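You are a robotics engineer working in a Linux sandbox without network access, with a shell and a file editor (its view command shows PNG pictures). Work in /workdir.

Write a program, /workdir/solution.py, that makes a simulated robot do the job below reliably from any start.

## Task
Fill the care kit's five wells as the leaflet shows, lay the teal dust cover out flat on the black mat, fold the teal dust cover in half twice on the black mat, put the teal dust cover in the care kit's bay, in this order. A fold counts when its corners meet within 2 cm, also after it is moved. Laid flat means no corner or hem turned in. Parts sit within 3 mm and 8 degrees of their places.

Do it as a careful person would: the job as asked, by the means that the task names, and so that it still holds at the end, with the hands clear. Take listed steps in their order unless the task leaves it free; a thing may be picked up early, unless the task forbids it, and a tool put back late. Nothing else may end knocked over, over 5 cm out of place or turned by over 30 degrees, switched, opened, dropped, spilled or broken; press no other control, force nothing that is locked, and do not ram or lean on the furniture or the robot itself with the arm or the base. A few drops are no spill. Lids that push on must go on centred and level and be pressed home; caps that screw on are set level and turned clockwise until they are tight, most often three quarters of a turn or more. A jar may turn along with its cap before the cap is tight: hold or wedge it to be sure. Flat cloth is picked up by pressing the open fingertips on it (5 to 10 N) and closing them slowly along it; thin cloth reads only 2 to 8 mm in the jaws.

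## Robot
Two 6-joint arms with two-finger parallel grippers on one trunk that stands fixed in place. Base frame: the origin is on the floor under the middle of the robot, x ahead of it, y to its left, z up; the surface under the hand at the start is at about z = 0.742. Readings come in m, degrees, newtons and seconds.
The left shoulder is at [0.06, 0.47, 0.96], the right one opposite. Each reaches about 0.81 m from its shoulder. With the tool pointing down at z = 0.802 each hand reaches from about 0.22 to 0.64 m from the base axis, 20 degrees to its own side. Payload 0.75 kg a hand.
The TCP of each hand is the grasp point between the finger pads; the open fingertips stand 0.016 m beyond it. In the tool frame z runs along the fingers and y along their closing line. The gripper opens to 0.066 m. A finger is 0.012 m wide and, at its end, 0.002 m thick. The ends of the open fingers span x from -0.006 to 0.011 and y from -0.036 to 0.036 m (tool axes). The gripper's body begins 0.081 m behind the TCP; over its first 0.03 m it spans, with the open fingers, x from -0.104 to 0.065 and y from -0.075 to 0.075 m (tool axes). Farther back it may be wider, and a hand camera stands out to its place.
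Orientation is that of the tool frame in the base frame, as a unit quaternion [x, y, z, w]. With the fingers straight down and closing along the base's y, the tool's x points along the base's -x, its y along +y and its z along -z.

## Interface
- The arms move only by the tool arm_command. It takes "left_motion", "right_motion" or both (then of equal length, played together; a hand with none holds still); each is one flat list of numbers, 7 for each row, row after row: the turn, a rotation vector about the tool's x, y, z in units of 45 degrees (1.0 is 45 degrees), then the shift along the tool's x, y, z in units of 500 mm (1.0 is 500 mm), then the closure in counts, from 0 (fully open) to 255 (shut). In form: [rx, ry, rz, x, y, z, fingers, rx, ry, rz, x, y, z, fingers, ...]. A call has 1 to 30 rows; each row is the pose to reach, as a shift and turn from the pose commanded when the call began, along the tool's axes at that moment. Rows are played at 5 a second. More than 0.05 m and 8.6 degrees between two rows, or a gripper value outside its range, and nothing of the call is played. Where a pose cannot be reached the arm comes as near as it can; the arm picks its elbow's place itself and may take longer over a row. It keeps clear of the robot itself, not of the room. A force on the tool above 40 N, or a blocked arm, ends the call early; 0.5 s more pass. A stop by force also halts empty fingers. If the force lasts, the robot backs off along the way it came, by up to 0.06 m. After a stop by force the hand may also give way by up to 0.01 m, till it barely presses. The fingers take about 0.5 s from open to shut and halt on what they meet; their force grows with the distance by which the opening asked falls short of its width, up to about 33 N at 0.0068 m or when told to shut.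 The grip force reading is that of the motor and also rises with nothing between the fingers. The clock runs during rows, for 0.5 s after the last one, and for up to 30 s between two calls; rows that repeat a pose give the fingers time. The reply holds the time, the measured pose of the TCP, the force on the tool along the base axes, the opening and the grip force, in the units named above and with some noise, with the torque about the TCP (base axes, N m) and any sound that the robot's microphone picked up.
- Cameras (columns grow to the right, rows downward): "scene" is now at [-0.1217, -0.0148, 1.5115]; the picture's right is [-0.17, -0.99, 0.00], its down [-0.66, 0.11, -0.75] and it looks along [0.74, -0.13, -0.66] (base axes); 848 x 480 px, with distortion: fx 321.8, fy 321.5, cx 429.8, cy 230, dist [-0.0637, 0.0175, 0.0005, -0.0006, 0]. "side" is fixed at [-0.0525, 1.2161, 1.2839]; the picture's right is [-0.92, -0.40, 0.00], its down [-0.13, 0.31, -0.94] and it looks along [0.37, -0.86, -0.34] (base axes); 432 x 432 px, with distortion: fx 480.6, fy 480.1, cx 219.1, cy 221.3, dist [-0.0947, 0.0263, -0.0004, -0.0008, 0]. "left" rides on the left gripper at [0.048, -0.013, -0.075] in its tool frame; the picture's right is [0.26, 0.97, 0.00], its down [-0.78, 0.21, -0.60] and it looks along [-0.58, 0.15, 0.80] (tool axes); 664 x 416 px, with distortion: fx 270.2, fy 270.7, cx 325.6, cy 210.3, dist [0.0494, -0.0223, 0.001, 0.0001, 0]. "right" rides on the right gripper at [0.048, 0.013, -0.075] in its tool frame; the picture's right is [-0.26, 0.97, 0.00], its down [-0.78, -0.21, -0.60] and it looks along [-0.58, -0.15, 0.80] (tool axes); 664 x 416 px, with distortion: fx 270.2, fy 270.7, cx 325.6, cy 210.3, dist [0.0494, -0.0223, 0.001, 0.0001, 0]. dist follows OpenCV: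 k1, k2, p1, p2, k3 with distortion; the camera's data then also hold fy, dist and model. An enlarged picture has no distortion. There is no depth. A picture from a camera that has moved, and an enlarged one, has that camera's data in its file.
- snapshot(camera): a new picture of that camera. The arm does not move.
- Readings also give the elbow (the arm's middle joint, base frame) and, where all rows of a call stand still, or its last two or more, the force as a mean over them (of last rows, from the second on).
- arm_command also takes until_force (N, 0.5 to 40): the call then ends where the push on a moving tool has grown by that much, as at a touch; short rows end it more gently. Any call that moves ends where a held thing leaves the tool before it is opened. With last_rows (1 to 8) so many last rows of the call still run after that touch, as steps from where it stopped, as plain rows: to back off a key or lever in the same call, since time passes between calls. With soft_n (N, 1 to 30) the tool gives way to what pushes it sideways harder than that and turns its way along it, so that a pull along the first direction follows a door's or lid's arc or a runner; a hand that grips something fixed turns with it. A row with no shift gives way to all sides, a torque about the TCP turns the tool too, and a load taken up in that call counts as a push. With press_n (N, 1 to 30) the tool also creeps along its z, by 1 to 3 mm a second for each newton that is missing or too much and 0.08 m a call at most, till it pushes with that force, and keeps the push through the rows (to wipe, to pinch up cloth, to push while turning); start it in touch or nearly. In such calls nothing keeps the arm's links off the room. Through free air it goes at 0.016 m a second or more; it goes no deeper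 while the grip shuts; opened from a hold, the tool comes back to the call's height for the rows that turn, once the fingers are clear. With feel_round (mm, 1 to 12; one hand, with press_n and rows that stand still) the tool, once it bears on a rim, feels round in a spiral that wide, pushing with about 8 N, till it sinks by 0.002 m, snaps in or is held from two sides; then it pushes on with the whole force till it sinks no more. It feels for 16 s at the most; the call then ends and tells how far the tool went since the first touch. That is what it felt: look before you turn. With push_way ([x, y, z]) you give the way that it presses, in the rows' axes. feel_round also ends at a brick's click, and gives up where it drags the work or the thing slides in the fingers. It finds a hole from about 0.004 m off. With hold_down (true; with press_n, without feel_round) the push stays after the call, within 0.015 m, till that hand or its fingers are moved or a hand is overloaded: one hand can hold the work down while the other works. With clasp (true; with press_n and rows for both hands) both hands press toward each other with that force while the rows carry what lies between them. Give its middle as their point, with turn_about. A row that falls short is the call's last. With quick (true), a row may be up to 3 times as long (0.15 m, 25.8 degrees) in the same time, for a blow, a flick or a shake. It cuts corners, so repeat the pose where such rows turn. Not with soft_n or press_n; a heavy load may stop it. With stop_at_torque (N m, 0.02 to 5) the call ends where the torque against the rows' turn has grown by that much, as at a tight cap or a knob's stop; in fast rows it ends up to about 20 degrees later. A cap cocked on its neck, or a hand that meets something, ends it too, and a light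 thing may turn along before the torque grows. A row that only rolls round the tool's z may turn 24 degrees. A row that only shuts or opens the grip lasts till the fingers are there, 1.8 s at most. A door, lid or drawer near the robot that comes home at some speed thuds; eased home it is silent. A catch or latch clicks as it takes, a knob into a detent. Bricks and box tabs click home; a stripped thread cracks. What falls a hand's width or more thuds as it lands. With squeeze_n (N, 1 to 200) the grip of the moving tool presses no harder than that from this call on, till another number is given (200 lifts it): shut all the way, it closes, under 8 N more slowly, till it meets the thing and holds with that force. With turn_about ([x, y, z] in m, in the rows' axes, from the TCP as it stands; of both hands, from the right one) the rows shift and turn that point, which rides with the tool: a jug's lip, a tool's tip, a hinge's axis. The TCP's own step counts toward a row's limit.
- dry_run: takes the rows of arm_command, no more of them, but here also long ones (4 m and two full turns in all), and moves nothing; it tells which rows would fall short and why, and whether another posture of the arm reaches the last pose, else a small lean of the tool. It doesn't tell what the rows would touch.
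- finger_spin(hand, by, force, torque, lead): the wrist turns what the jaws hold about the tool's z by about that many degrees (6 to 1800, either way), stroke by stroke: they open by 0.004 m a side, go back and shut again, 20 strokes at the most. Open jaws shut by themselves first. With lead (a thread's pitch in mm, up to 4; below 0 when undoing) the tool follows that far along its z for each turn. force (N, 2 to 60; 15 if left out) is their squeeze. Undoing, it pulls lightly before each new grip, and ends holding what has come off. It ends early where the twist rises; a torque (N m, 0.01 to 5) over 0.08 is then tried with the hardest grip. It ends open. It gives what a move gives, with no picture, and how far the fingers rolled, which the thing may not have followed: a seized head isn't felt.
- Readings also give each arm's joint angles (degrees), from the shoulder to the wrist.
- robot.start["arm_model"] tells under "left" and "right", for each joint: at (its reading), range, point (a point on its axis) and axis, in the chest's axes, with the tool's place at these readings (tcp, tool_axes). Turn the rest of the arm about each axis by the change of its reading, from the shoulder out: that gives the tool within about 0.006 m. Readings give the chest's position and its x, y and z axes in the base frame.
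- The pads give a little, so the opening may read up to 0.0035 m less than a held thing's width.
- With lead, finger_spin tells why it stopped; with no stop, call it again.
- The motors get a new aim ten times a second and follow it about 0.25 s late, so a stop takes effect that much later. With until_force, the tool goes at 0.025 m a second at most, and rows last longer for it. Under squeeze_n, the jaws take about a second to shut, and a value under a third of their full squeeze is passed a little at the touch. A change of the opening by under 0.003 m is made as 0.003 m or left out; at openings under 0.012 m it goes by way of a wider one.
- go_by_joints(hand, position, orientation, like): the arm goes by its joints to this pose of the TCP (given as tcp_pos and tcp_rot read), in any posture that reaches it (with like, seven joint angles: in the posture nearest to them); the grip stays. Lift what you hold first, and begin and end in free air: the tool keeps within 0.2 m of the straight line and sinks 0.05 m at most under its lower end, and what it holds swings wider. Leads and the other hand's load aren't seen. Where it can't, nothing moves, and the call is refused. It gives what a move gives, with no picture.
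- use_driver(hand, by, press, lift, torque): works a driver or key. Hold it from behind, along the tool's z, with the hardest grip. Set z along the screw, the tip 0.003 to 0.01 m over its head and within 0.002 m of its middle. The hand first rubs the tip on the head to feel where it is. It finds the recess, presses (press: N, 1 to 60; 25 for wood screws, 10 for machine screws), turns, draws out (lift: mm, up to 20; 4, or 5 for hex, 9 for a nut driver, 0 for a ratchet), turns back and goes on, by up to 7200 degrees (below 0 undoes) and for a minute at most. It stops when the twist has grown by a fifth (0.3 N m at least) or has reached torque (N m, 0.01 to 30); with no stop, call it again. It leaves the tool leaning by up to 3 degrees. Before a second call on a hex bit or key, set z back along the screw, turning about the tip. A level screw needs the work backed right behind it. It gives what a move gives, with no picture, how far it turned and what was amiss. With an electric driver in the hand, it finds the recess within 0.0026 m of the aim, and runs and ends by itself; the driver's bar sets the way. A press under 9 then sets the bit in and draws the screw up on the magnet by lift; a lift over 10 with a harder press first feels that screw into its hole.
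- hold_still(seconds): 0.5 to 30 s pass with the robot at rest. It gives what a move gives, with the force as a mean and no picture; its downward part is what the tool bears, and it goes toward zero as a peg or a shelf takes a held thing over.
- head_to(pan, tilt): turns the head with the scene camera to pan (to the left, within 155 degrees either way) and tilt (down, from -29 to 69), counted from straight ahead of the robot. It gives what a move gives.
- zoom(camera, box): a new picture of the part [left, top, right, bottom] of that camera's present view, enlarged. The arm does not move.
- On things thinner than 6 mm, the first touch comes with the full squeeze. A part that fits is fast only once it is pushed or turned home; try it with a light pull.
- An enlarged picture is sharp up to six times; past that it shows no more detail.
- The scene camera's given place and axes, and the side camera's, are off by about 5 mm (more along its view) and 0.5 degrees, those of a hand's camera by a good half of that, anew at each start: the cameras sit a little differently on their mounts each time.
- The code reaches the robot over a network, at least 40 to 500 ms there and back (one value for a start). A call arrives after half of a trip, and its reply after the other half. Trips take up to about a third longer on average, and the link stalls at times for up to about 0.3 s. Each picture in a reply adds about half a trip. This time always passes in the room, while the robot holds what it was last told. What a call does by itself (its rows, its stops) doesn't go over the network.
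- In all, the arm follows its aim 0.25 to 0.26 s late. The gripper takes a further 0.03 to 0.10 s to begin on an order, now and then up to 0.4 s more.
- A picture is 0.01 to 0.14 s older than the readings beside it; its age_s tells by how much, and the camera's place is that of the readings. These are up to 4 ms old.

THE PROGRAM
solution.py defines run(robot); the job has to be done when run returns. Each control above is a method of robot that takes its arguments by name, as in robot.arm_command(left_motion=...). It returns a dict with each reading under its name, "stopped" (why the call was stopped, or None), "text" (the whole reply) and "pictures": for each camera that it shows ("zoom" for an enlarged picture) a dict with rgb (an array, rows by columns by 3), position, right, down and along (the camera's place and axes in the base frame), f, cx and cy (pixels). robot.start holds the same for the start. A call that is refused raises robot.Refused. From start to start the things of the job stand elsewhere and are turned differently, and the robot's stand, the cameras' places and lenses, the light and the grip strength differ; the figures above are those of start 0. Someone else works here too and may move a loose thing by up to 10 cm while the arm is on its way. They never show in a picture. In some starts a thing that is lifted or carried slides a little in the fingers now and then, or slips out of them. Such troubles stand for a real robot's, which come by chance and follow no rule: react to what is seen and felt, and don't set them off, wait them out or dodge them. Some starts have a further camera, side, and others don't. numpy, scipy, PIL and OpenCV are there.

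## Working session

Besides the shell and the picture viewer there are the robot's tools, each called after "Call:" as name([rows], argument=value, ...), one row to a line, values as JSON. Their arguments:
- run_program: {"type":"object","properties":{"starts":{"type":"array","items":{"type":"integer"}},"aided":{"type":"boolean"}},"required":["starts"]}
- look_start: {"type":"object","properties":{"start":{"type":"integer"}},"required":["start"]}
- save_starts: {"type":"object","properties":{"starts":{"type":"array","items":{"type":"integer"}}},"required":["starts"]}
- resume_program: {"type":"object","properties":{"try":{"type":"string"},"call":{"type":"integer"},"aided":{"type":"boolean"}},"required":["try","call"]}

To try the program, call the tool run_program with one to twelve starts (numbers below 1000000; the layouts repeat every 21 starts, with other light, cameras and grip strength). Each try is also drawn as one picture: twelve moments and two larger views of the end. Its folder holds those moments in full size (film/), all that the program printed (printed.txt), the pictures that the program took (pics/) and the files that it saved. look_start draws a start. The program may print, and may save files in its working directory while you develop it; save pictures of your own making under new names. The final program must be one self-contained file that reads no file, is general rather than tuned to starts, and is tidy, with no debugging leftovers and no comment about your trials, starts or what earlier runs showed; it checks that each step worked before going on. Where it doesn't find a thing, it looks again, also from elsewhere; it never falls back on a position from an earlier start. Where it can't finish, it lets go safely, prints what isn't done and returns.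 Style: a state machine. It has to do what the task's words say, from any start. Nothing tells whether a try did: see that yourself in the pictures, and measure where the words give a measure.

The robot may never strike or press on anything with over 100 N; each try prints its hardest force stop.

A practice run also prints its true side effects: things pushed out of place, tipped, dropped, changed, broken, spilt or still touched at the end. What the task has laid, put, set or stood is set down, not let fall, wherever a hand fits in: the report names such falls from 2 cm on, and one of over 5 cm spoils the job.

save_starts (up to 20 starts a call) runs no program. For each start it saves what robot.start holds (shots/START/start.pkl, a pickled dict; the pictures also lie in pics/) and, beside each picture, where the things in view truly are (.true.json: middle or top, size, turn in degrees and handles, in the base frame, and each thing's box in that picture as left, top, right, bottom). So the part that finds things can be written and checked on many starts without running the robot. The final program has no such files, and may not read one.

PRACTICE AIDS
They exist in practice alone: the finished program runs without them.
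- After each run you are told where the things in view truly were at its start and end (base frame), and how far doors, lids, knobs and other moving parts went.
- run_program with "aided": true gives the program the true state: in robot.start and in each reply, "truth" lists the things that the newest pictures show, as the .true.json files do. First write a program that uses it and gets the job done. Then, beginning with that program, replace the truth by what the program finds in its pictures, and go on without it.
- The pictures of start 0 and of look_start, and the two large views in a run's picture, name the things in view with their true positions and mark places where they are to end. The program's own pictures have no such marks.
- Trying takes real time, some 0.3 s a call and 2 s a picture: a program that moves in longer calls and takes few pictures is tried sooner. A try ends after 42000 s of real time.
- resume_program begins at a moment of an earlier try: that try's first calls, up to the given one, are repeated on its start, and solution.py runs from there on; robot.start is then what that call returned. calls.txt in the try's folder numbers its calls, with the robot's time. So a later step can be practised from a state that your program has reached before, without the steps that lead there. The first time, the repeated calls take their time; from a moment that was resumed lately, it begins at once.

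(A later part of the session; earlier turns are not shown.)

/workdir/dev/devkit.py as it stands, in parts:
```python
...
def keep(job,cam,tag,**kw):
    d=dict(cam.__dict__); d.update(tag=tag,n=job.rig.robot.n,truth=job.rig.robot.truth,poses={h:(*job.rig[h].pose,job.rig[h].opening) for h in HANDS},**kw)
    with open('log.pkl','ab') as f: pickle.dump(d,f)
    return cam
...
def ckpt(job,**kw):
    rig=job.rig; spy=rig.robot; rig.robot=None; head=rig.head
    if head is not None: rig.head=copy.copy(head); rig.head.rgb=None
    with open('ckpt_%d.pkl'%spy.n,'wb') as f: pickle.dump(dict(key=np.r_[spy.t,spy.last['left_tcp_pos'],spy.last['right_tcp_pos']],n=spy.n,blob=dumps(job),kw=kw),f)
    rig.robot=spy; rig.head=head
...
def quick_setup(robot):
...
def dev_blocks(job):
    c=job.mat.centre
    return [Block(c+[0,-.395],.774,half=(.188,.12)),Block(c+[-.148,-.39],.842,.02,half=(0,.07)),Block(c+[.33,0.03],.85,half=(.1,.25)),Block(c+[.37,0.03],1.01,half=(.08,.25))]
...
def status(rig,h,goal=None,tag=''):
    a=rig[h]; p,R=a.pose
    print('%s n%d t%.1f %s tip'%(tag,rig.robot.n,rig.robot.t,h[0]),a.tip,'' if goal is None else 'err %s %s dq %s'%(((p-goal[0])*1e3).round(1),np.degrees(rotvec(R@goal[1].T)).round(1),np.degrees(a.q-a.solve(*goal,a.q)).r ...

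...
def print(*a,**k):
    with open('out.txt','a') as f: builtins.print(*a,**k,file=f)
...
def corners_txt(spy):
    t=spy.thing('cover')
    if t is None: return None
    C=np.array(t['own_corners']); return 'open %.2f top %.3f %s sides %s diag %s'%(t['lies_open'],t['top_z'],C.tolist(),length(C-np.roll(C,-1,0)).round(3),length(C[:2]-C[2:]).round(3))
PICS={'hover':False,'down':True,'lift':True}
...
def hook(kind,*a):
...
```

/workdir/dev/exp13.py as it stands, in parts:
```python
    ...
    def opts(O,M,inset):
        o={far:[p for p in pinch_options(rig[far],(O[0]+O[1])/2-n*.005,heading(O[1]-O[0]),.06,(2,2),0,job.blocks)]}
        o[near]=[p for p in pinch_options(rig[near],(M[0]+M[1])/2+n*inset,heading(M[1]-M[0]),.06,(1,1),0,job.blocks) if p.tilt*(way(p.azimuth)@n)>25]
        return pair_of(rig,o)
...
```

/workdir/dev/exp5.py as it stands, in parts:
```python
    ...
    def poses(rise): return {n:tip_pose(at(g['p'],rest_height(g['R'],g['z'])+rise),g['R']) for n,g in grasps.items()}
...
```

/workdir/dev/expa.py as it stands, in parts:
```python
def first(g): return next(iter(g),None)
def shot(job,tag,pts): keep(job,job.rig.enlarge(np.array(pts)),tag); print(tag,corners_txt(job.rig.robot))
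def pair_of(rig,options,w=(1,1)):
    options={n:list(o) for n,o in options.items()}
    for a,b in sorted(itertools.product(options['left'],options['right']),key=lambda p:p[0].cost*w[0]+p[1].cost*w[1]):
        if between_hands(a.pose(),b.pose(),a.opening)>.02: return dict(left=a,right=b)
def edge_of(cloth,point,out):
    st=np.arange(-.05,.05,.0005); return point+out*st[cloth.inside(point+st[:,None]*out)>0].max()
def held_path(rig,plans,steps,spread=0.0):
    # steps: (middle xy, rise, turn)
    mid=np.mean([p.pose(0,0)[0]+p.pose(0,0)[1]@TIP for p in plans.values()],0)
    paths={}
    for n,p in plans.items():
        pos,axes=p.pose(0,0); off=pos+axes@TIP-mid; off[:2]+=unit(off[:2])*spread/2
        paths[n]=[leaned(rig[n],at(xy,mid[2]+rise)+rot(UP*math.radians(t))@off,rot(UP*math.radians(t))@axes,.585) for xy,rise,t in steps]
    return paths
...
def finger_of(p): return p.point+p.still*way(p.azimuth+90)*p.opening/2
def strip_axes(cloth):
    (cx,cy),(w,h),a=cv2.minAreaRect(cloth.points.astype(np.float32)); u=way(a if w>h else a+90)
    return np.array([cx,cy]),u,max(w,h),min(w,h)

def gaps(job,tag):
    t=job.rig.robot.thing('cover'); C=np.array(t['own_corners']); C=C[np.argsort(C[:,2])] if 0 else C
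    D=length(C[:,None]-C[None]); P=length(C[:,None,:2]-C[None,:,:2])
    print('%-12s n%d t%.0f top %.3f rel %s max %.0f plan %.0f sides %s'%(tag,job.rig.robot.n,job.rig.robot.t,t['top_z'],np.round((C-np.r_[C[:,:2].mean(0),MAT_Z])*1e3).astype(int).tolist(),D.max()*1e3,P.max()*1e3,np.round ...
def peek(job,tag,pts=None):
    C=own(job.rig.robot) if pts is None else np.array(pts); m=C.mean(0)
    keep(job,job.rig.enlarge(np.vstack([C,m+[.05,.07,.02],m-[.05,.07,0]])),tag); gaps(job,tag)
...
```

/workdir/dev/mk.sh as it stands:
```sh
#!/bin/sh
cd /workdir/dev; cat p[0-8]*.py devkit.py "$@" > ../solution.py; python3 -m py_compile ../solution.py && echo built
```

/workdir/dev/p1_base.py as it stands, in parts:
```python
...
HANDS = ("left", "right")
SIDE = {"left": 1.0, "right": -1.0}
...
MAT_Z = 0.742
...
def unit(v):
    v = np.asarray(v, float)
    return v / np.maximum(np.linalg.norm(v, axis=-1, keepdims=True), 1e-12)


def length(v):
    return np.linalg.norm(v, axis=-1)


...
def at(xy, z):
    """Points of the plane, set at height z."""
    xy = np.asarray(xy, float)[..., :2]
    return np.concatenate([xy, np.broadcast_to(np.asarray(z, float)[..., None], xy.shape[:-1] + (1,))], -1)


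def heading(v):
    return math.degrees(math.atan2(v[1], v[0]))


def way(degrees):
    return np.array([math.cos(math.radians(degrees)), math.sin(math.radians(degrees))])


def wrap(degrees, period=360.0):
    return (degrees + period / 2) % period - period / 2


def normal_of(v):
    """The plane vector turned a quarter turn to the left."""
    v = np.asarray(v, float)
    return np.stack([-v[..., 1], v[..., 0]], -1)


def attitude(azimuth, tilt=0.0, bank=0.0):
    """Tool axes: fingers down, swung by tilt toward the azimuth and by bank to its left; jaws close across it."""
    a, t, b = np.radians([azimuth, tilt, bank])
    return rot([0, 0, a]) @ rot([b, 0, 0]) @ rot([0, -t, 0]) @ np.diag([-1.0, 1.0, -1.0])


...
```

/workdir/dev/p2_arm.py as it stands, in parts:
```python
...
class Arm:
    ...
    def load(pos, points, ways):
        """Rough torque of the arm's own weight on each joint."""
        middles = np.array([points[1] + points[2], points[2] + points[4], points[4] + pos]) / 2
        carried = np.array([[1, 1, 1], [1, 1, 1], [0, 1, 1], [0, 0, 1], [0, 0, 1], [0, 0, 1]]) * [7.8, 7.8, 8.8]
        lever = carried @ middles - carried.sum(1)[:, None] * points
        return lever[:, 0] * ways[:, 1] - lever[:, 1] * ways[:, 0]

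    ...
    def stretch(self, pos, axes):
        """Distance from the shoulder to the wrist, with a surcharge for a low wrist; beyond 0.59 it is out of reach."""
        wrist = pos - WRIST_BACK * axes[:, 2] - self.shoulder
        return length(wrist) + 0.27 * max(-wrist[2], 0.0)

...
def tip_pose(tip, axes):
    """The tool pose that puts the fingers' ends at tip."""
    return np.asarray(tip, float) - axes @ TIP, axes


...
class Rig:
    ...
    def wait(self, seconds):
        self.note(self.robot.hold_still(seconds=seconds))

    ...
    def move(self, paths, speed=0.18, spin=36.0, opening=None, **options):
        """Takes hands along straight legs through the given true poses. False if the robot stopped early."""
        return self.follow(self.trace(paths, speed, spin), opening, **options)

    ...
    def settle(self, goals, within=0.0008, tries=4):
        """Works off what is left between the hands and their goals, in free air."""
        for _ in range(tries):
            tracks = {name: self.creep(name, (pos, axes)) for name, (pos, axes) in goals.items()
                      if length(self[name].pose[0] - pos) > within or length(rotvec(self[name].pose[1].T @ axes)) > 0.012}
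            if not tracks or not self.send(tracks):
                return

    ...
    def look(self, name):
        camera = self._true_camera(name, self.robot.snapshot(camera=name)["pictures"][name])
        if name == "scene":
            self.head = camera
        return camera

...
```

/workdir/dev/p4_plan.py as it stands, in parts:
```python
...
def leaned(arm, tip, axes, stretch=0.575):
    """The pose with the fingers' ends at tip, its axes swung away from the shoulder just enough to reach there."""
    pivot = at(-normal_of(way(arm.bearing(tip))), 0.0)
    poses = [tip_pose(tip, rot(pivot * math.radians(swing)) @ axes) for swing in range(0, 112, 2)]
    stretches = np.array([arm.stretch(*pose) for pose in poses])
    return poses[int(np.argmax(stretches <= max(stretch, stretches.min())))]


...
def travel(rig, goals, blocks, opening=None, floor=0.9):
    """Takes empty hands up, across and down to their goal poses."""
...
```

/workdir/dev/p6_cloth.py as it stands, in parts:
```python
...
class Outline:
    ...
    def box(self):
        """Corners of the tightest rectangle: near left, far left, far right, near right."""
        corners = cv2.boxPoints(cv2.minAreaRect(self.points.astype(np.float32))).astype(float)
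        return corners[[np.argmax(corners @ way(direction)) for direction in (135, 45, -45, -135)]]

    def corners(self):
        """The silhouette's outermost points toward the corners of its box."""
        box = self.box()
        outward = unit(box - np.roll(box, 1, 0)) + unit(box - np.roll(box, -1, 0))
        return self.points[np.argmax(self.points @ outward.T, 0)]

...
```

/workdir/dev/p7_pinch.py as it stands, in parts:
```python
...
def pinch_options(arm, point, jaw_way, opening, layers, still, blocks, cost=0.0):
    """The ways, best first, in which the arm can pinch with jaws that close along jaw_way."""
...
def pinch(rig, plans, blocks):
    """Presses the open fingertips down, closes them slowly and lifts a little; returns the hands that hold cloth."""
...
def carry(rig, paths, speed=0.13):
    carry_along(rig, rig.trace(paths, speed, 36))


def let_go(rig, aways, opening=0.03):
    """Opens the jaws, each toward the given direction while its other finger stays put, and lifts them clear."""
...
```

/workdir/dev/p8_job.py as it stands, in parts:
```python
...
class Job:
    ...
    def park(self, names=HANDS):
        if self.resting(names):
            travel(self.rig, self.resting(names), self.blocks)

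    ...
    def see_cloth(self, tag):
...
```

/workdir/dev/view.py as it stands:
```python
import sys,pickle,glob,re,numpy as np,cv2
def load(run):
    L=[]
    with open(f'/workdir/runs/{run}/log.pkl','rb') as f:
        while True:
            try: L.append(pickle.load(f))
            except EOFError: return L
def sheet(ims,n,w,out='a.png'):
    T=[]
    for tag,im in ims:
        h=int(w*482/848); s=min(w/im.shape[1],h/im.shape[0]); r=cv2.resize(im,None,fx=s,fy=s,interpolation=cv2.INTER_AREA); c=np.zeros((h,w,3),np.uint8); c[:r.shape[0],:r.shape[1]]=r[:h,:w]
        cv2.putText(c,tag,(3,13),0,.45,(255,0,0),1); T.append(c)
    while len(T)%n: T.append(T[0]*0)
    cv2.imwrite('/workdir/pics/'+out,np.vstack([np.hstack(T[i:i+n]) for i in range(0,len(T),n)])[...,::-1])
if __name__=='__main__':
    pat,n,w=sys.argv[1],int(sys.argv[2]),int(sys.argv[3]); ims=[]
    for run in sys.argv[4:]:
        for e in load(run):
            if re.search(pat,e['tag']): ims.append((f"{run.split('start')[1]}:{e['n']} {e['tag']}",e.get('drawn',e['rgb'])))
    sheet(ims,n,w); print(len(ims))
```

```bash
cd /workdir/dev; sed -n '/^def crease1/,/^def run/p' exp13.py; grep -v "off \[" ../runs/024_start3/out.txt | cut -c1-200; grep -v "off \[" ../runs/018_start3/out.txt | cut -c1-200
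```

```text
def crease1(job):
    rig=job.rig; cloth=job.see_cloth('flat'); nl,fl,fr,nr=cloth.corners(); box=cloth.box(); c=job.mat.centre
    across=unit(box[1]-box[0]); along=unit(box[0]-box[3]); opts={}
    for name,near,far in (('left',nl,fl),('right',nr,fr)):
        out=SIDE[name]*along; edge=edge_of(cloth,(near+far)/2,out)
        opts[name]=pinch_options(rig[name],edge-out*.012,heading(across),.06,(1,1),0,job.blocks)
    plans=pair_of(rig,opts)
    held=pinch(rig,plans,job.blocks); print('held',held)
    if len(held)<2: return False
    s=np.sign(c[1]); phi=s*22; n=way(phi); turn=phi-heading(across)
    end=c+[-.04,np.clip(-c[1],-.012,.012)]+.045*n; mid=(plans['left'].point+plans['right'].point)/2; top=.122
    carry(rig,held_path(rig,plans,[(mid,.1,0),(end-n*(top+.012),top+.045,turn)],.003),.1)
    rig.wait(.7); shot(job,'hung',[[.3,c[1]-.26,.95],[.5,c[1]+.26,.95],[.5,c[1]-.26,.95],[.3,c[1],.74]])
    carry(rig,held_path(rig,plans,[(end-n*b,z,turn) for b,z in ((top+.007,top+.01),(.026,.035),(.007,.013),(0,.007))],.003),.08)
    print('laid',corners_txt(rig.robot))
    push_over(job,HANDS,n,.008)
    job.park(); job.see_cloth('fold1'); return True
def middle_of(cloth):
    mid,u,L,B=strip_axes(cloth); n=normal_of(u); n=n*np.sign(n[0]); u=normal_of(n)
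    ends=[edge_of(cloth,mid+sg*u*(L/2-.01)+n*(B/2-.03),sg*u) for sg in (-1,1)]; m=mid+u*((ends[0]+ends[1])/2-mid)@u*1 if 0 else mid+u*(((ends[0]+ends[1])/2-mid)@u)
    O=[edge_of(cloth,m+u*d+n*B/2,n) for d in (-.03,.03)]; M=[edge_of(cloth,m+u*d-n*B/2,-n) for d in (-.03,.03)]
    print('strip',mid,u,L,B,'O',O,'M',M)
    return O,M,n
def crease2(job,drag=.014):
    rig=job.rig; cloth=job.see_cloth('strip'); c=job.mat.centre; O,M,n=middle_of(cloth)
    near,far=('right','left') if c[1]>0 else ('left','right')
    def opts(O,M,inset):
        o={far:[p for p in pinch_options(rig[far],(O[0]+O[1])/2-n*.005,heading(O[1]-O[0]),.06,(2,2),0,job.blocks)]}
        o[near]=[p for p in pinch_options(rig[near],(M[0]+M[1])/2+n*inset,heading(M[1]-M[0]),.06,(1,1),0,job.blocks) if p.tilt*(way(p.azimuth)@n)>25]
        return pair_of(rig,o)
    if drag:
        p=opts(O,M,.02)[near]; p.layers=(2,2); q=copy.copy(p); q.point=p.point+n*drag
        travel(rig,{near:p.pose(.035)},job.blocks,.06); keep(job,rig.look(near),'before')
        post=touch_down(rig,{near:p.pose()},3.0)
        rig.send(pressed(rig,rig.trace({near:[q.pose()]},.015,30,post),{},(3.0,3.0))); status(rig,near,q.pose(),'dragged'); keep(job,rig.look(near),'dragged')
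        rig.move({near:[q.pose(.02),p.pose(.035)]},.05); keep(job,rig.look(near),'after'); print(corners_txt(rig.robot))
        job.park(); cloth=job.see_cloth('strip2'); O,M,n=middle_of(cloth); ckpt(job,state='crease2'); print('== CKPT',rig.robot.n)
    plans=opts(O,M,.007)
    held=pinch(rig,plans,job.blocks); print('held',held,corners_txt(rig.robot))
    if len(held)<2: return False
    mid=(plans['left'].point+plans['right'].point)/2; turn=90-heading(plans['left'].point-plans['right'].point); top=.19; y=np.clip(0,c[1]-.15,c[1]+.15); end=np.array([c[0]+.045,y]); e=way(0)
    carry(rig,held_path(rig,plans,[(mid,.1,0),(mid,top+.04,0)],.003),.08); shot(job,'hung2',[[.3,-.2,1.0],[.6,.2,1.0],[.6,-.2,1.0],[.3,0,.74]])
    carry(rig,held_path(rig,plans,[((mid+end-e*top)/2,top+.05,turn/2),(end-e*(top+.012),top+.045,turn)],.003),.08)
    rig.wait(.7); shot(job,'hung3',[[.3,-.2,1.0],[.5,.2,1.0],[.5,-.2,1.0],[.3,0,.74]])
    carry(rig,held_path(rig,plans,[(end-e*b,z,turn) for b,z in ((top+.007,top+.01),(.026,.04),(.007,.017),(0,.011))],.003),.08)
    print('laid',corners_txt(rig.robot))
    push_over(job,HANDS,e,.014)
    job.park(); job.see_cloth('fold2'); return True
def run(robot):
resumed from (np.float64(0.0027000000000002044), '/workdir/runs/012_start3/ckpt_82.pkl')
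SEE flat 84 open 0.97 top 0.758 [[0.596, 0.156, 0.743], [0.296, 0.138, 0.754], [0.334, -0.293, 0.748], [0.636, -0.273, 0.758]] sides [0.301 0.433 0.303 0.431] diag [0.52  0.533] area 0.1341
  PINCH left cost 0.31 [0.4484 0.1348] w 0.060 az -85 tilt 0 (1, 1) 0
  PINCH right cost 0.76 [ 0.4897 -0.2699] w 0.060 az 95 tilt 0 (1, 1) 0
held ['left', 'right']
hung open 0.11 top 0.926 [[0.434, 0.17, 0.769], [0.429, 0.178, 0.787], [0.27, -0.226, 0.768], [0.299, -0.241, 0.777]] sides [0.02  0.435 0.034 0.433] diag [0.429 0.439]
laid open 0.47 top 0.768 [[0.436, 0.167, 0.744], [0.448, 0.168, 0.763], [0.274, -0.228, 0.757], [0.304, -0.24, 0.743]] sides [0.022 0.433 0.035 0.428] diag [0.427 0.433]
swept open 0.48 top 0.764 [[0.438, 0.167, 0.744], [0.462, 0.167, 0.756], [0.275, -0.225, 0.758], [0.304, -0.24, 0.743]] sides [0.027 0.434 0.036 0.428] diag [0.425 0.437]
SEE fold1 105 open 0.48 top 0.764 [[0.438, 0.167, 0.744], [0.462, 0.167, 0.756], [0.275, -0.225, 0.758], [0.304, -0.24, 0.743]] sides [0.027 0.434 0.036 0.428] diag [0.425 0.437] area 0.0644
== CKPT 105
SEE strip 106 open 0.48 top 0.764 [[0.438, 0.167, 0.744], [0.462, 0.167, 0.756], [0.275, -0.225, 0.758], [0.304, -0.24, 0.743]] sides [0.027 0.434 0.036 0.428] diag [0.425 0.437] area 0.0644
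strip [ 0.4331 -0.0592] [0.3848 0.923 ] 0.44687557220458984 0.16560226678848267 O [array([ 0.4799, -0.1155]), array([ 0.5053, -0.0611])] M [array([ 0.3441, -0.0589]), array([ 0.3736, -0.0063])]
dragged n110 t229.3 l tip [ 0.3889 -0.0467  0.746 ] err [-1.3 -1.1 -1.8] [ 0.1  0.1 -0.1] dq [ 0.15  0.3  -0.28  0.18  0.1  -0.13] F [-8.3 17.1  7.5] w 0.0589 bank 0.04 tilt -33.86
open 0.48 top 0.764 [[0.438, 0.166, 0.743], [0.46, 0.166, 0.755], [0.276, -0.224, 0.759], [0.304, -0.24, 0.743]] sides [0.025 0.431 0.036 0.428] diag [0.423 0.435]
SEE strip2 115 open 0.48 top 0.764 [[0.438, 0.166, 0.743], [0.46, 0.166, 0.755], [0.276, -0.224, 0.759], [0.304, -0.24, 0.743]] sides [0.025 0.431 0.036 0.428] diag [0.423 0.435] area 0.0645
strip [ 0.433  -0.0599] [0.3827 0.9239] 0.44562825560569763 0.16620709002017975 O [array([ 0.4798, -0.1156]), array([ 0.5056, -0.0613])] M [array([ 0.3475, -0.0608]), array([ 0.3728, -0.0063])]
== CKPT 115
  PINCH left cost 1.43 [ 0.3666 -0.0362] w 0.060 az -25 tilt 28 (1, 1) 0
  PINCH right cost 1.17 [ 0.4881 -0.0865] w 0.060 az -25 tilt 0 (2, 2) 0
held ['left', 'right'] open 0.45 top 0.797 [[0.437, 0.161, 0.743], [0.449, 0.147, 0.752], [0.278, -0.196, 0.756], [0.302, -0.239, 0.743]] sides [0.021 0.383 0.051 0.422] diag [0.391 0.413]
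hung2 open 0.11 top 0.989 [[0.467, -0.018, 0.743], [0.398, -0.01, 0.762], [0.36, -0.013, 0.789], [0.408, -0.12, 0.743]] sides [0.072 0.047 0.126 0.118] diag [0.117 0.112]
hung3 open 0.11 top 0.993 [[0.375, -0.078, 0.743], [0.356, 0.046, 0.765], [0.32, 0.09, 0.793], [0.347, -0.073, 0.743]] sides [0.127 0.063 0.173 0.028] diag [0.184 0.121]
laid open 0.27 top 0.789 [[0.377, -0.08, 0.743], [0.347, 0.043, 0.743], [0.34, 0.084, 0.743], [0.348, -0.072, 0.743]] sides [0.127 0.042 0.156 0.03 ] diag [0.168 0.115]
swept open 0.28 top 0.787 [[0.377, -0.08, 0.743], [0.347, 0.043, 0.743], [0.34, 0.084, 0.743], [0.348, -0.072, 0.743]] sides [0.127 0.042 0.156 0.03 ] diag [0.168 0.115]
SEE fold2 137 open 0.28 top 0.787 [[0.377, -0.08, 0.743], [0.347, 0.043, 0.743], [0.34, 0.084, 0.743], [0.348, -0.072, 0.743]] sides [0.127 0.042 0.156 0.03 ] diag [0.168 0.115] area 0.0375
== CKPT 137
691.0560994148254
resumed from (np.float64(0.002900000000000127), '/workdir/runs/015_start3/ckpt_100.pkl')
SEE strip 102 open 0.48 top 0.760 [[0.309, 0.09, 0.743], [0.317, 0.089, 0.76], [0.497, -0.308, 0.755], [0.496, -0.3, 0.743]] sides [0.019 0.436 0.014 0.433] diag [0.44  0.429] area 0.0667
B stretch 0.6873655343661559
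  PINCH right cost 0.69 [ 0.5211 -0.0591] w 0.056 az 24 tilt 20 (2, 2) 0
['right']
tent 0.000 0.035 open 0.45 top 0.796 [[0.312, 0.086, 0.743], [0.332, 0.075, 0.755], [0.507, -0.275, 0.753], [0.493, -0.296, 0.743]] sides [0.026 0.391 0.027 0.423] diag [0.41  0.405]
tent 0.025 0.030 open 0.47 top 0.791 [[0.314, 0.076, 0.743], [0.339, 0.065, 0.754], [0.504, -0.267, 0.75], [0.483, -0.288, 0.743]] sides [0.029 0.371 0.031 0.401] diag [0.392 0.381]
tent 0.050 0.030 open 0.47 top 0.790 [[0.324, 0.06, 0.743], [0.354, 0.054, 0.754], [0.505, -0.251, 0.75], [0.476, -0.271, 0.743]] sides [0.033 0.34  0.036 0.364] diag [0.36  0.347]
tent 0.050 0.060 open 0.44 top 0.819 [[0.335, 0.055, 0.743], [0.365, 0.05, 0.754], [0.51, -0.239, 0.749], [0.482, -0.259, 0.743]] sides [0.032 0.323 0.035 0.347] diag [0.342 0.331]
tent 0.075 0.030 open 0.45 top 0.789 [[0.34, 0.048, 0.743], [0.371, 0.044, 0.754], [0.512, -0.231, 0.749], [0.483, -0.249, 0.743]] sides [0.033 0.309 0.035 0.33 ] diag [0.328 0.314]
tent 0.020 0.080 open 0.37 top 0.842 [[0.341, 0.049, 0.743], [0.371, 0.045, 0.752], [0.512, -0.232, 0.749], [0.483, -0.249, 0.743]] sides [0.032 0.311 0.034 0.33 ] diag [0.329 0.315]
tent -0.020 0.110 open 0.30 top 0.870 [[0.341, 0.049, 0.743], [0.371, 0.045, 0.752], [0.512, -0.219, 0.746], [0.483, -0.249, 0.743]] sides [0.032 0.299 0.042 0.33 ] diag [0.318 0.315]
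249.1904604434967
```

```bash
cd /workdir/dev; python3 - <<'E'
import pickle,numpy as np
s=pickle.load(open('/workdir/shots/3/start.pkl','rb')); print(s['arm_model']['right']['range'])
E
cat dry.py
cat >> expa.py <<'E'
def crease1(job):
    rig=job.rig; cloth=job.see_cloth('flat'); nl,fl,fr,nr=cloth.corners(); box=cloth.box(); c=job.mat.centre
    across=unit(box[1]-box[0]); along=unit(box[0]-box[3]); opts={}
    for name,near,far in (('left',nl,fl),('right',nr,fr)):
        out=SIDE[name]*along; edge=edge_of(cloth,(near+far)/2-.003*across,out)
        opts[name]=pinch_options(rig[name],edge-out*.014,heading(across),.06,(1,1),0,job.blocks)
    plans=pair_of(rig,opts)
    held=pinch(rig,plans,job.blocks); print('held',held,[rig[h].opening for h in HANDS])
    if len(held)<2: return False
    phi=float(np.interp(c[1],[-.18,.12],[-22,0])); n=way(phi); turn=phi-heading(across)
    end=c+[-.045,0]+.07*n; mid=(plans['left'].point+plans['right'].point)/2; top=.125
    carry(rig,held_path(rig,plans,[(mid,.1,0),(end-n*(top+.012),top+.045,turn)],.003),.1)
    rig.wait(.7)
    carry(rig,held_path(rig,plans,[(end-n*b,z,turn) for b,z in ((top+.007,top+.01),(.026,.035),(.007,.013),(0,.007))],.003),.08)
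    print('laid',corners_txt(rig.robot))
    let_go(rig,{h:n for h in HANDS},.05)
    job.park(); job.see_cloth('fold1'); return True
def hold_at(arm,x,y,z,lean=0,azimuth=90):
    tip=np.array([x,y,z]); poses=[tip_pose(tip,attitude(azimuth,t,-lean)) for t in range(0,50,2)]
    return next((p for p in poses if arm.stretch(*p)<.578),None) or leaned(arm,tip,poses[-1][1],.585)
def plait1(job,W=.052):
    rig=job.rig; arm=rig['right']; cloth=job.see_cloth('strip'); c=job.mat.centre
    mid,u,L,B=strip_axes(cloth); u=u*np.sign(u[1]); n=normal_of(u); p=mid-u*(L/2-.05)
    sides=[edge_of(cloth,p+s*n*B/2,s*n) for s in (-1,1)]; p=np.mean(sides,0); end=edge_of(cloth,p-u*.05,-u); print('strip',mid,u,L,B,length(sides[0]-sides[1]))
    plan=first(o for o in pinch_options(arm,end+u*(W/2-.007),heading(u),W,(0,2),1,job.blocks) if wrap(o.azimuth-heading(u))>0); plans={'right':plan}
    if not pinch(rig,plans,job.blocks): return False
    print('held',arm.opening,corners_txt(rig.robot))
    F=finger_of(plan); turn=-heading(u); y=np.clip(-.17,c[1]-.15,c[1]+.15); x=c[0]-.275
    carry(rig,{'right':held_path(rig,plans,[(F+.06*u,.14,0),((F+.12*u+[x+.1,y])/2,.3,turn/2)])['right']+[hold_at(arm,x+.1,y,1.165),hold_at(arm,x,y,1.165)]},.14)
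    rig.wait(.6)
    carry(rig,{'right':[hold_at(arm,x+a,y,MAT_Z+z,b) for a,z,b in ((0,.31,0),(.06,.26,0),(.2,.24,0))]},.12)
    shot(job,'hung2',[[.2,y-.2,1.05],[.2,y+.2,1.05],[.2,y,.68],[.5,y,1.05]])
    carry(rig,{'right':[hold_at(arm,x+a,y,MAT_Z+z,b) for a,z,b in ((.355,.235,10),(.38,.19,20),(.385,.15,25))]},.1)
    job.W=W; return True
def back1(job,lean=40):
    rig=job.rig; arm=rig['right']; cloth=job.see_cloth('half'); P=cloth.points
    hem,closed=(P[np.argmax(P@unit([-1,s]))] for s in (1,-1)); d=unit(arm.tip[:2]-(hem+closed)/2); e=normal_of(d); print('free end',hem,closed,d)
    G=closed+e*.077+d*(job.W-.007); az=heading(e); H=lambda a,z,b=lean:hold_at(arm,*(G+d*a),MAT_Z+z,b,az)
    carry(rig,{'right':[H(.115,.135,30),H(.045,.065),H(.014,.03),H(.003,.018),H(0,.009)]},.08)
    status(rig,'right',H(0,.009),'placed'); keep(job,rig.look('right'),'placed'); gaps(job,'placed')
    pos,axes=H(0,.009); up=axes[:,1]*np.sign(axes[2,1])
    rig.move({'right':[(pos+up*.012,axes)]},.02,opening=.026); keep(job,rig.look('right'),'opened'); gaps(job,'opened')
    rig.move({'right':[(pos+up*.012+at(-d*a,z),axes) for a,z in ((.045,.002),(.06,.05))]},.04); keep(job,rig.look('right'),'out'); gaps(job,'out')
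    job.park(); job.see_cloth('fold2'); peek(job,'fold2c'); return True
def stow(job,W=.06):
    rig=job.rig; cloth=job.see_cloth('packet'); mid,u,L,B=strip_axes(cloth); u=u*np.sign(u[0]); print('packet',mid,u,L,B); n=normal_of(u)
    p=mid+u*(L/2-.04); p=(edge_of(cloth,p+n*B/2,n)+edge_of(cloth,p-n*B/2,-n))/2; end=edge_of(cloth,p+u*.03,u)
    plan=first(pinch_options(rig['right'],end-u*(W/2-.008),heading(u),W,(4,0),-1,job.blocks)); plans={'right':plan}
    if not pinch(rig,plans,job.blocks): return False
    print('held',rig['right'].opening)
    F=finger_of(plan); turn=-heading(u); x,y=job.bay; hang=.205
    carry(rig,held_path(rig,plans,[(F-u*.04,.09,0),(F-u*.08,hang+.05,0),(F-u*.05,hang+.1,0),([x-.08,y+.12],hang+.1,turn),([x-.11,y],hang+.08,turn),([x-.125,y],hang+.03,turn)]),.12)
    rig.wait(1.0)
    carry(rig,held_path(rig,plans,[([x+a,y],z,turn) for a,z in ((-.125,hang+.012),(-.095,hang-.012),(-.02,hang-.05),(.045,.085),(.075,.035),(.08,.008))]),.07)
    let_go(rig,{'right':way(0)},.04)
    job.park(); hook('bay',job); peek(job,'stowed'); return True
def shove(job,name,start,direction,depth,base,azimuth,opening=0.0,tilt=0):
    rig=job.rig; arm=rig[name]; P=lambda a,z:leaned(arm,at(start+direction*a,base+z),attitude(azimuth,tilt),.585)
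    travel(rig,{name:P(-.012,.04)},job.blocks,opening,.82); rig.move({name:[P(-.012,.0015)]},.04); rig.settle({name:P(-.012,.0015)})
    rig.move({name:[P(depth,.0015)]},.025); status(rig,name,P(depth,.0015),'  shoved'); keep(job,rig.look(name),'shoved'); gaps(job,'  shoved')
    rig.move({name:[P(depth-.015,.003),P(depth-.025,.04)]},.04); keep(job,rig.look(name),'backed'); gaps(job,'  backed')
E
cat > exp17.py <<'E'
def run(robot):
    global JOB
    spy,job,rig=quick_setup(robot); JOB=job; PICS.clear(); PICS['lift']=True; job.blocks=dev_blocks(job); job.bay=job.mat.centre+[.035,-.395]; rig.look('scene'); st=job.kw['state']
    try:
        for a,f,b in (('fold_once',crease1,'fold_twice'),('fold_twice',plait1,'back'),('back',back1,'stow'),('stow',stow,'done')):
            if st==a and f(job): st=b; ckpt(job,state=st); print('== CKPT',st,spy.n)
    except Exception:
        import traceback; print(traceback.format_exc())
E
./mk.sh expa.py exp17.py
```

```text
[[-175.0, 175.0], [-104.0, 70.0], [0.0, 0.0], [2.0, 178.0], [-175.0, 175.0], [-105.0, 126.0], [-175.0, 175.0]]
# dry.py RUN CALL [logrun tag]: plays solution.py's run() on a kinematic stand-in from a checkpoint; pictures come from a log
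import sys,pickle,numpy as np,builtins,os,re
os.makedirs('/tmp/dry',exist_ok=True); os.chdir('/tmp/dry')
G={'__name__':'sol'}; exec(compile(open('/workdir/solution.py').read(),'solution.py','exec'),G); globals().update({k:v for k,v in G.items() if k not in('print',) and not k.startswith('__')})
src=open('/workdir/dev/mock.py').read(); exec(src[src.index('class Mock'):src.index('def top_camera')])
run_,call=sys.argv[1:3]; d=pickle.load(open(f'/workdir/runs/{run_}/ckpt_{call}.pkl','rb')); job=G['loads'](d['blob']); job.kw=d['kw']
m=Mock(int(run_.split('start')[1])%21); m.held=float(os.environ.get('HELD',.0035)); job.rig.robot=m; m.truth=None; m.last={h+'_torque':[0,0,0] for h in HANDS}
for h in HANDS: m.A[h]=job.rig[h]; m.q[h]=job.rig[h].q.copy(); m.aim[h]=job.rig[h].aim.copy()
sys.path.insert(0,'/workdir/dev'); import view
pics=[e for a in sys.argv[3:] for e in view.load(a.split(':')[0]) if re.search(a.split(':')[1],e['tag'])]
def cam_of(e):
    c=G['Camera'].__new__(G['Camera']); c.__dict__.update(e); return c
def enlarge(*a,**k): return cam_of(pics.pop(0) if len(pics)>1 else pics[0])
job.rig.enlarge=enlarge; job.rig.look=lambda n:cam_of(pics[0])
G['quick_setup']=lambda r:(m,job,job.rig); G['print']=builtins.print; G['keep']=lambda j,c,*a,**k:c; G['corners_txt']=lambda s:''; G['ckpt']=lambda *a,**k:None; G['status']=lambda *a,**k:None; G['variant']=lambda t:int(os.environ.get('VAR',0))
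G['run'](m)
g=min([hand_gap(job.rig[h].true_chain(r[h])[:2],.03,job.blocks) for r in m.trace[::2] for h in HANDS]+[1]); b=min([between_hands(*[job.rig[h].true_chain(r[h])[:2] for h in HANDS]) for r in m.trace[::2]]+[1])
print('sim t %.0f calls %d gap %.0f between %.0f minq5 %.2f'%(m.t,m.n,g*1e3,b*1e3,min(abs(r[h][4]) for r in m.trace for h in HANDS)))
built
```

```bash
cd /workdir/dev; sed -i "s/^G\['run'\](m)/G['gaps']=G['peek']=G['shot']=lambda *a,**k:None\nG['run'](m)/" dry.py; python3 dry.py 012_start3 82 024_start3:flat 024_start3:fold1 016_start3:half 016_start3:fold2 2>&1 | tail -30
```

```text
SEE flat 0  area 0.1341
  PINCH left cost 0.30 [0.4455 0.1331] w 0.060 az -85 tilt 0 (1, 1) 0
  PINCH right cost 0.76 [ 0.4866 -0.2681] w 0.060 az 95 tilt 0 (1, 1) 0
held ['left', 'right'] [0.0035, 0.0035]
laid 
SEE fold1 12  area 0.0644
== CKPT fold_twice 12
SEE strip 12  area 0.0724
strip [ 0.5153 -0.0505] [1.     0.0071] 0.4884326159954071 0.1639489233493805 0.15444892334938062
  PINCH right cost 0.13 [ 0.2901 -0.0543] w 0.052 az 90 tilt 0 (2, 0) -1
held 0.0035 
== CKPT back 21
SEE half 21  area 0.0356
free end [0.2737 0.0189] [ 0.2768 -0.1254] [ 0.9373 -0.3486]
SEE fold2 25  area 0.0356
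== CKPT stow 25
SEE packet 25  area 0.0356
packet [ 0.3838 -0.0565] [0.9998 0.0187] 0.2277328222990036 0.16546764969825745
  PINCH right cost 0.97 [ 0.4746 -0.0543] w 0.060 az 91 tilt 20 (0, 4) 1
held 0.0035
BAY 
== CKPT done 37
sim t 116 calls 37 gap 0 between 100 minq5 0.77
```

```bash
cd /workdir/dev; python3 dry.py 012_start3 82 024_start3:flat 024_start3:fold1 024_start3:fold1 016_start3:half 016_start3:fold2 2>&1 | tail -14
```

```text
  PINCH right cost 2.27 [ 0.356  -0.2476] w 0.052 az 157 tilt 0 (2, 0) -1
held 0.0035 
== CKPT back 22
SEE half 22  area 0.0724
free end [0.2735 0.0188] [ 0.285  -0.1333] [ 0.9398 -0.3418]
SEE fold2 26  area 0.0356
== CKPT stow 26
SEE packet 26  area 0.0356
packet [ 0.3838 -0.0565] [0.9998 0.0187] 0.2277328222990036 0.16546764969825745
  PINCH right cost 0.97 [ 0.4746 -0.0543] w 0.060 az 91 tilt 20 (0, 4) 1
held 0.0035
BAY 
== CKPT done 38
sim t 119 calls 38 gap 0 between 100 minq5 0.49
```

Call:
resume_program(try="012_start3", call=82, aided=true)

```text
start 3: the program ran to its end; ended at 303 s after 56 calls; force stops 0; side effects: none; picture: runs/030_start3/film.png
truly, at the start (base frame, m): small grease tub middle [0.44, 0.466, 0.764], turned 74.0 degrees; oil dropper bottle middle [0.327, 0.223, 0.789], turned 61.0 degrees; spare tap tube middle [0.359, 0.294, 0.784], turned -77.0 degrees; push grease gun middle [0.532, 0.251, 0.789], turned 36.0 degrees; fuse vial middle [0.407, 0.275, 0.768], turned -98.0 degrees; teal dust cover middle [0.46, -0.152, 0.767], its own corners [[0.502, -0.112, 0.743], [0.579, -0.156, 0.743], [0.43, -0.1, 0.767], [0.304, -0.143, 0.743]], 20% lying open; black mat top [0.48, -0.08, 0.742], turned -90.0 degrees; care kit's bay top [0.515, -0.475, 0.744], turned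 -90.0 degrees
truly, at the end (base frame, m): small grease tub middle [0.44, 0.466, 0.764], turned 74.0 degrees; oil dropper bottle middle [0.327, 0.223, 0.789], turned 61.0 degrees; spare tap tube middle [0.359, 0.294, 0.784], turned -77.0 degrees; push grease gun middle [0.532, 0.251, 0.789], turned 36.0 degrees; fuse vial middle [0.407, 0.275, 0.768], turned -98.0 degrees; teal dust cover middle [0.526, -0.481, 0.753], its own corners [[0.388, -0.439, 0.753], [0.456, -0.437, 0.745], [0.421, -0.433, 0.754], [0.471, -0.468, 0.749]], 25% lying open; black mat top [0.48, -0.08, 0.742], turned -90.0 degrees; care kit's bay top [0.515, -0.475, 0.744], turned -90.0 degrees; care kit case middle [0.482, -0.475, 0.757], turned -90.0 degrees
```

```bash
cd /workdir; d=$(ls -d runs/* | tail -1); echo $d; grep -v "off \[" $d/out.txt | cut -c1-220; cd dev; python3 view.py '.' 4 490 $(basename $d)
```

```text
runs/030_start3
resumed from (np.float64(0.0027000000000002044), '/workdir/runs/012_start3/ckpt_82.pkl')
SEE flat 84 open 0.97 top 0.758 [[0.596, 0.156, 0.743], [0.296, 0.138, 0.754], [0.334, -0.293, 0.748], [0.636, -0.273, 0.758]] sides [0.301 0.433 0.303 0.431] diag [0.52  0.533] area 0.1341
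  PINCH left cost 0.30 [0.4456 0.1331] w 0.060 az -85 tilt 0 (1, 1) 0
  PINCH right cost 0.76 [ 0.4866 -0.2687] w 0.060 az 95 tilt 0 (1, 1) 0
held ['left', 'right'] [0.0099, 0.0023]
laid open 0.46 top 0.768 [[0.43, 0.152, 0.744], [0.434, 0.145, 0.764], [0.331, -0.278, 0.756], [0.338, -0.27, 0.743]] sides [0.022 0.435 0.017 0.432] diag [0.441 0.426]
SEE fold1 99 open 0.48 top 0.763 [[0.433, 0.152, 0.744], [0.437, 0.145, 0.762], [0.335, -0.279, 0.755], [0.338, -0.27, 0.743]] sides [0.02  0.436 0.015 0.433] diag [0.442 0.427] area 0.0646
== CKPT fold_twice 99
SEE strip 100 open 0.48 top 0.763 [[0.433, 0.152, 0.744], [0.437, 0.145, 0.762], [0.335, -0.279, 0.755], [0.338, -0.27, 0.743]] sides [0.02  0.436 0.015 0.433] diag [0.442 0.427] area 0.0646
strip [ 0.448  -0.0779] [0.2397 0.9709] 0.4452439546585083 0.15902507305145264 0.1550250730514527
  PINCH right cost 2.90 [ 0.3993 -0.2751] w 0.052 az 166 tilt 0 (2, 0) -1
held 0.0025 open 0.45 top 0.810 [[0.432, 0.152, 0.744], [0.432, 0.137, 0.764], [0.369, -0.271, 0.81], [0.355, -0.27, 0.752]] sides [0.025 0.415 0.06  0.429] diag [0.433 0.414]
hung2 open 0.19 top 1.009 [[0.24, -0.128, 0.614], [0.265, -0.088, 0.65], [0.376, -0.136, 1.009], [0.368, -0.151, 0.936]] sides [0.059 0.379 0.075 0.347] diag [0.418 0.31 ]
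== CKPT back 112
SEE half 113 open 0.38 top 0.910 [[0.265, -0.123, 0.742], [0.301, -0.078, 0.743], [0.552, -0.153, 0.903], [0.568, -0.158, 0.835]] sides [0.058 0.307 0.07  0.319] diag [0.33  0.294] area 0.0703
free end [ 0.2997 -0.0797] [ 0.281  -0.2498] [ 0.9998 -0.0178]
placed n114 t254.8 r tip [ 0.3274 -0.1731  0.752 ] err [0.  0.5 1. ] [ 0.2  0.  -0.2] dq [ 0.01 -0.16 -0.08  0.36 -0.   -0.09] F [4.6 3.4 6.7] w 0.0025 bank -39.95 tilt -0.22
placed       n115 t255 top 0.782 rel [[-40, 4, -1], [-4, 48, 1], [-14, -14, 6], [58, -38, 3]] max 106 plan 106 sides [ 58  64  76 106]
opened       n117 t256 top 0.780 rel [[-40, -1, -1], [-5, 45, 1], [-16, -4, 4], [60, -39, 3]] max 108 plan 108 sides [ 58  50  84 108]
out          n119 t258 top 0.780 rel [[-40, -1, -1], [-4, 44, 1], [-16, -3, 4], [60, -40, 4]] max 107 plan 107 sides [ 58  49  85 107]
  ASTRAY right [ 3.3  7.7  2.9 -0.  -9.6  3.5]
SEE fold2 122 open 0.28 top 0.774 [[0.265, -0.123, 0.741], [0.301, -0.078, 0.743], [0.294, -0.129, 0.746], [0.366, -0.161, 0.746]] sides [0.058 0.052 0.079 0.108] diag [0.03  0.105] area 0.0386
fold2c       n123 t265 top 0.774 rel [[-41, 0, -1], [-6, 45, 1], [-13, -6, 4], [60, -38, 4]] max 108 plan 108 sides [ 58  52  79 108]
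== CKPT stow 123
SEE packet 124 open 0.28 top 0.774 [[0.265, -0.123, 0.741], [0.301, -0.078, 0.743], [0.294, -0.129, 0.746], [0.366, -0.161, 0.746]] sides [0.058 0.052 0.079 0.108] diag [0.03  0.105] area 0.0386
packet [ 0.3877 -0.1715] [ 0.9978 -0.0662] 0.2527157962322235 0.17344875633716583
  PINCH right cost 0.42 [ 0.4885 -0.1762] w 0.060 az 86 tilt 0 (0, 4) 1
held 0.0032
BAY open 0.25 top 0.780 [[0.388, -0.439, 0.753], [0.456, -0.437, 0.745], [0.421, -0.433, 0.754], [0.471, -0.468, 0.749]] sides [0.068 0.036 0.061 0.088] diag [0.034 0.035]
stowed       n138 t302 top 0.780 rel [[-46, 5, 11], [22, 7, 3], [-13, 11, 12], [37, -24, 7]] max 88 plan 88 sides [68 36 61 88]
== CKPT done 138
17
```

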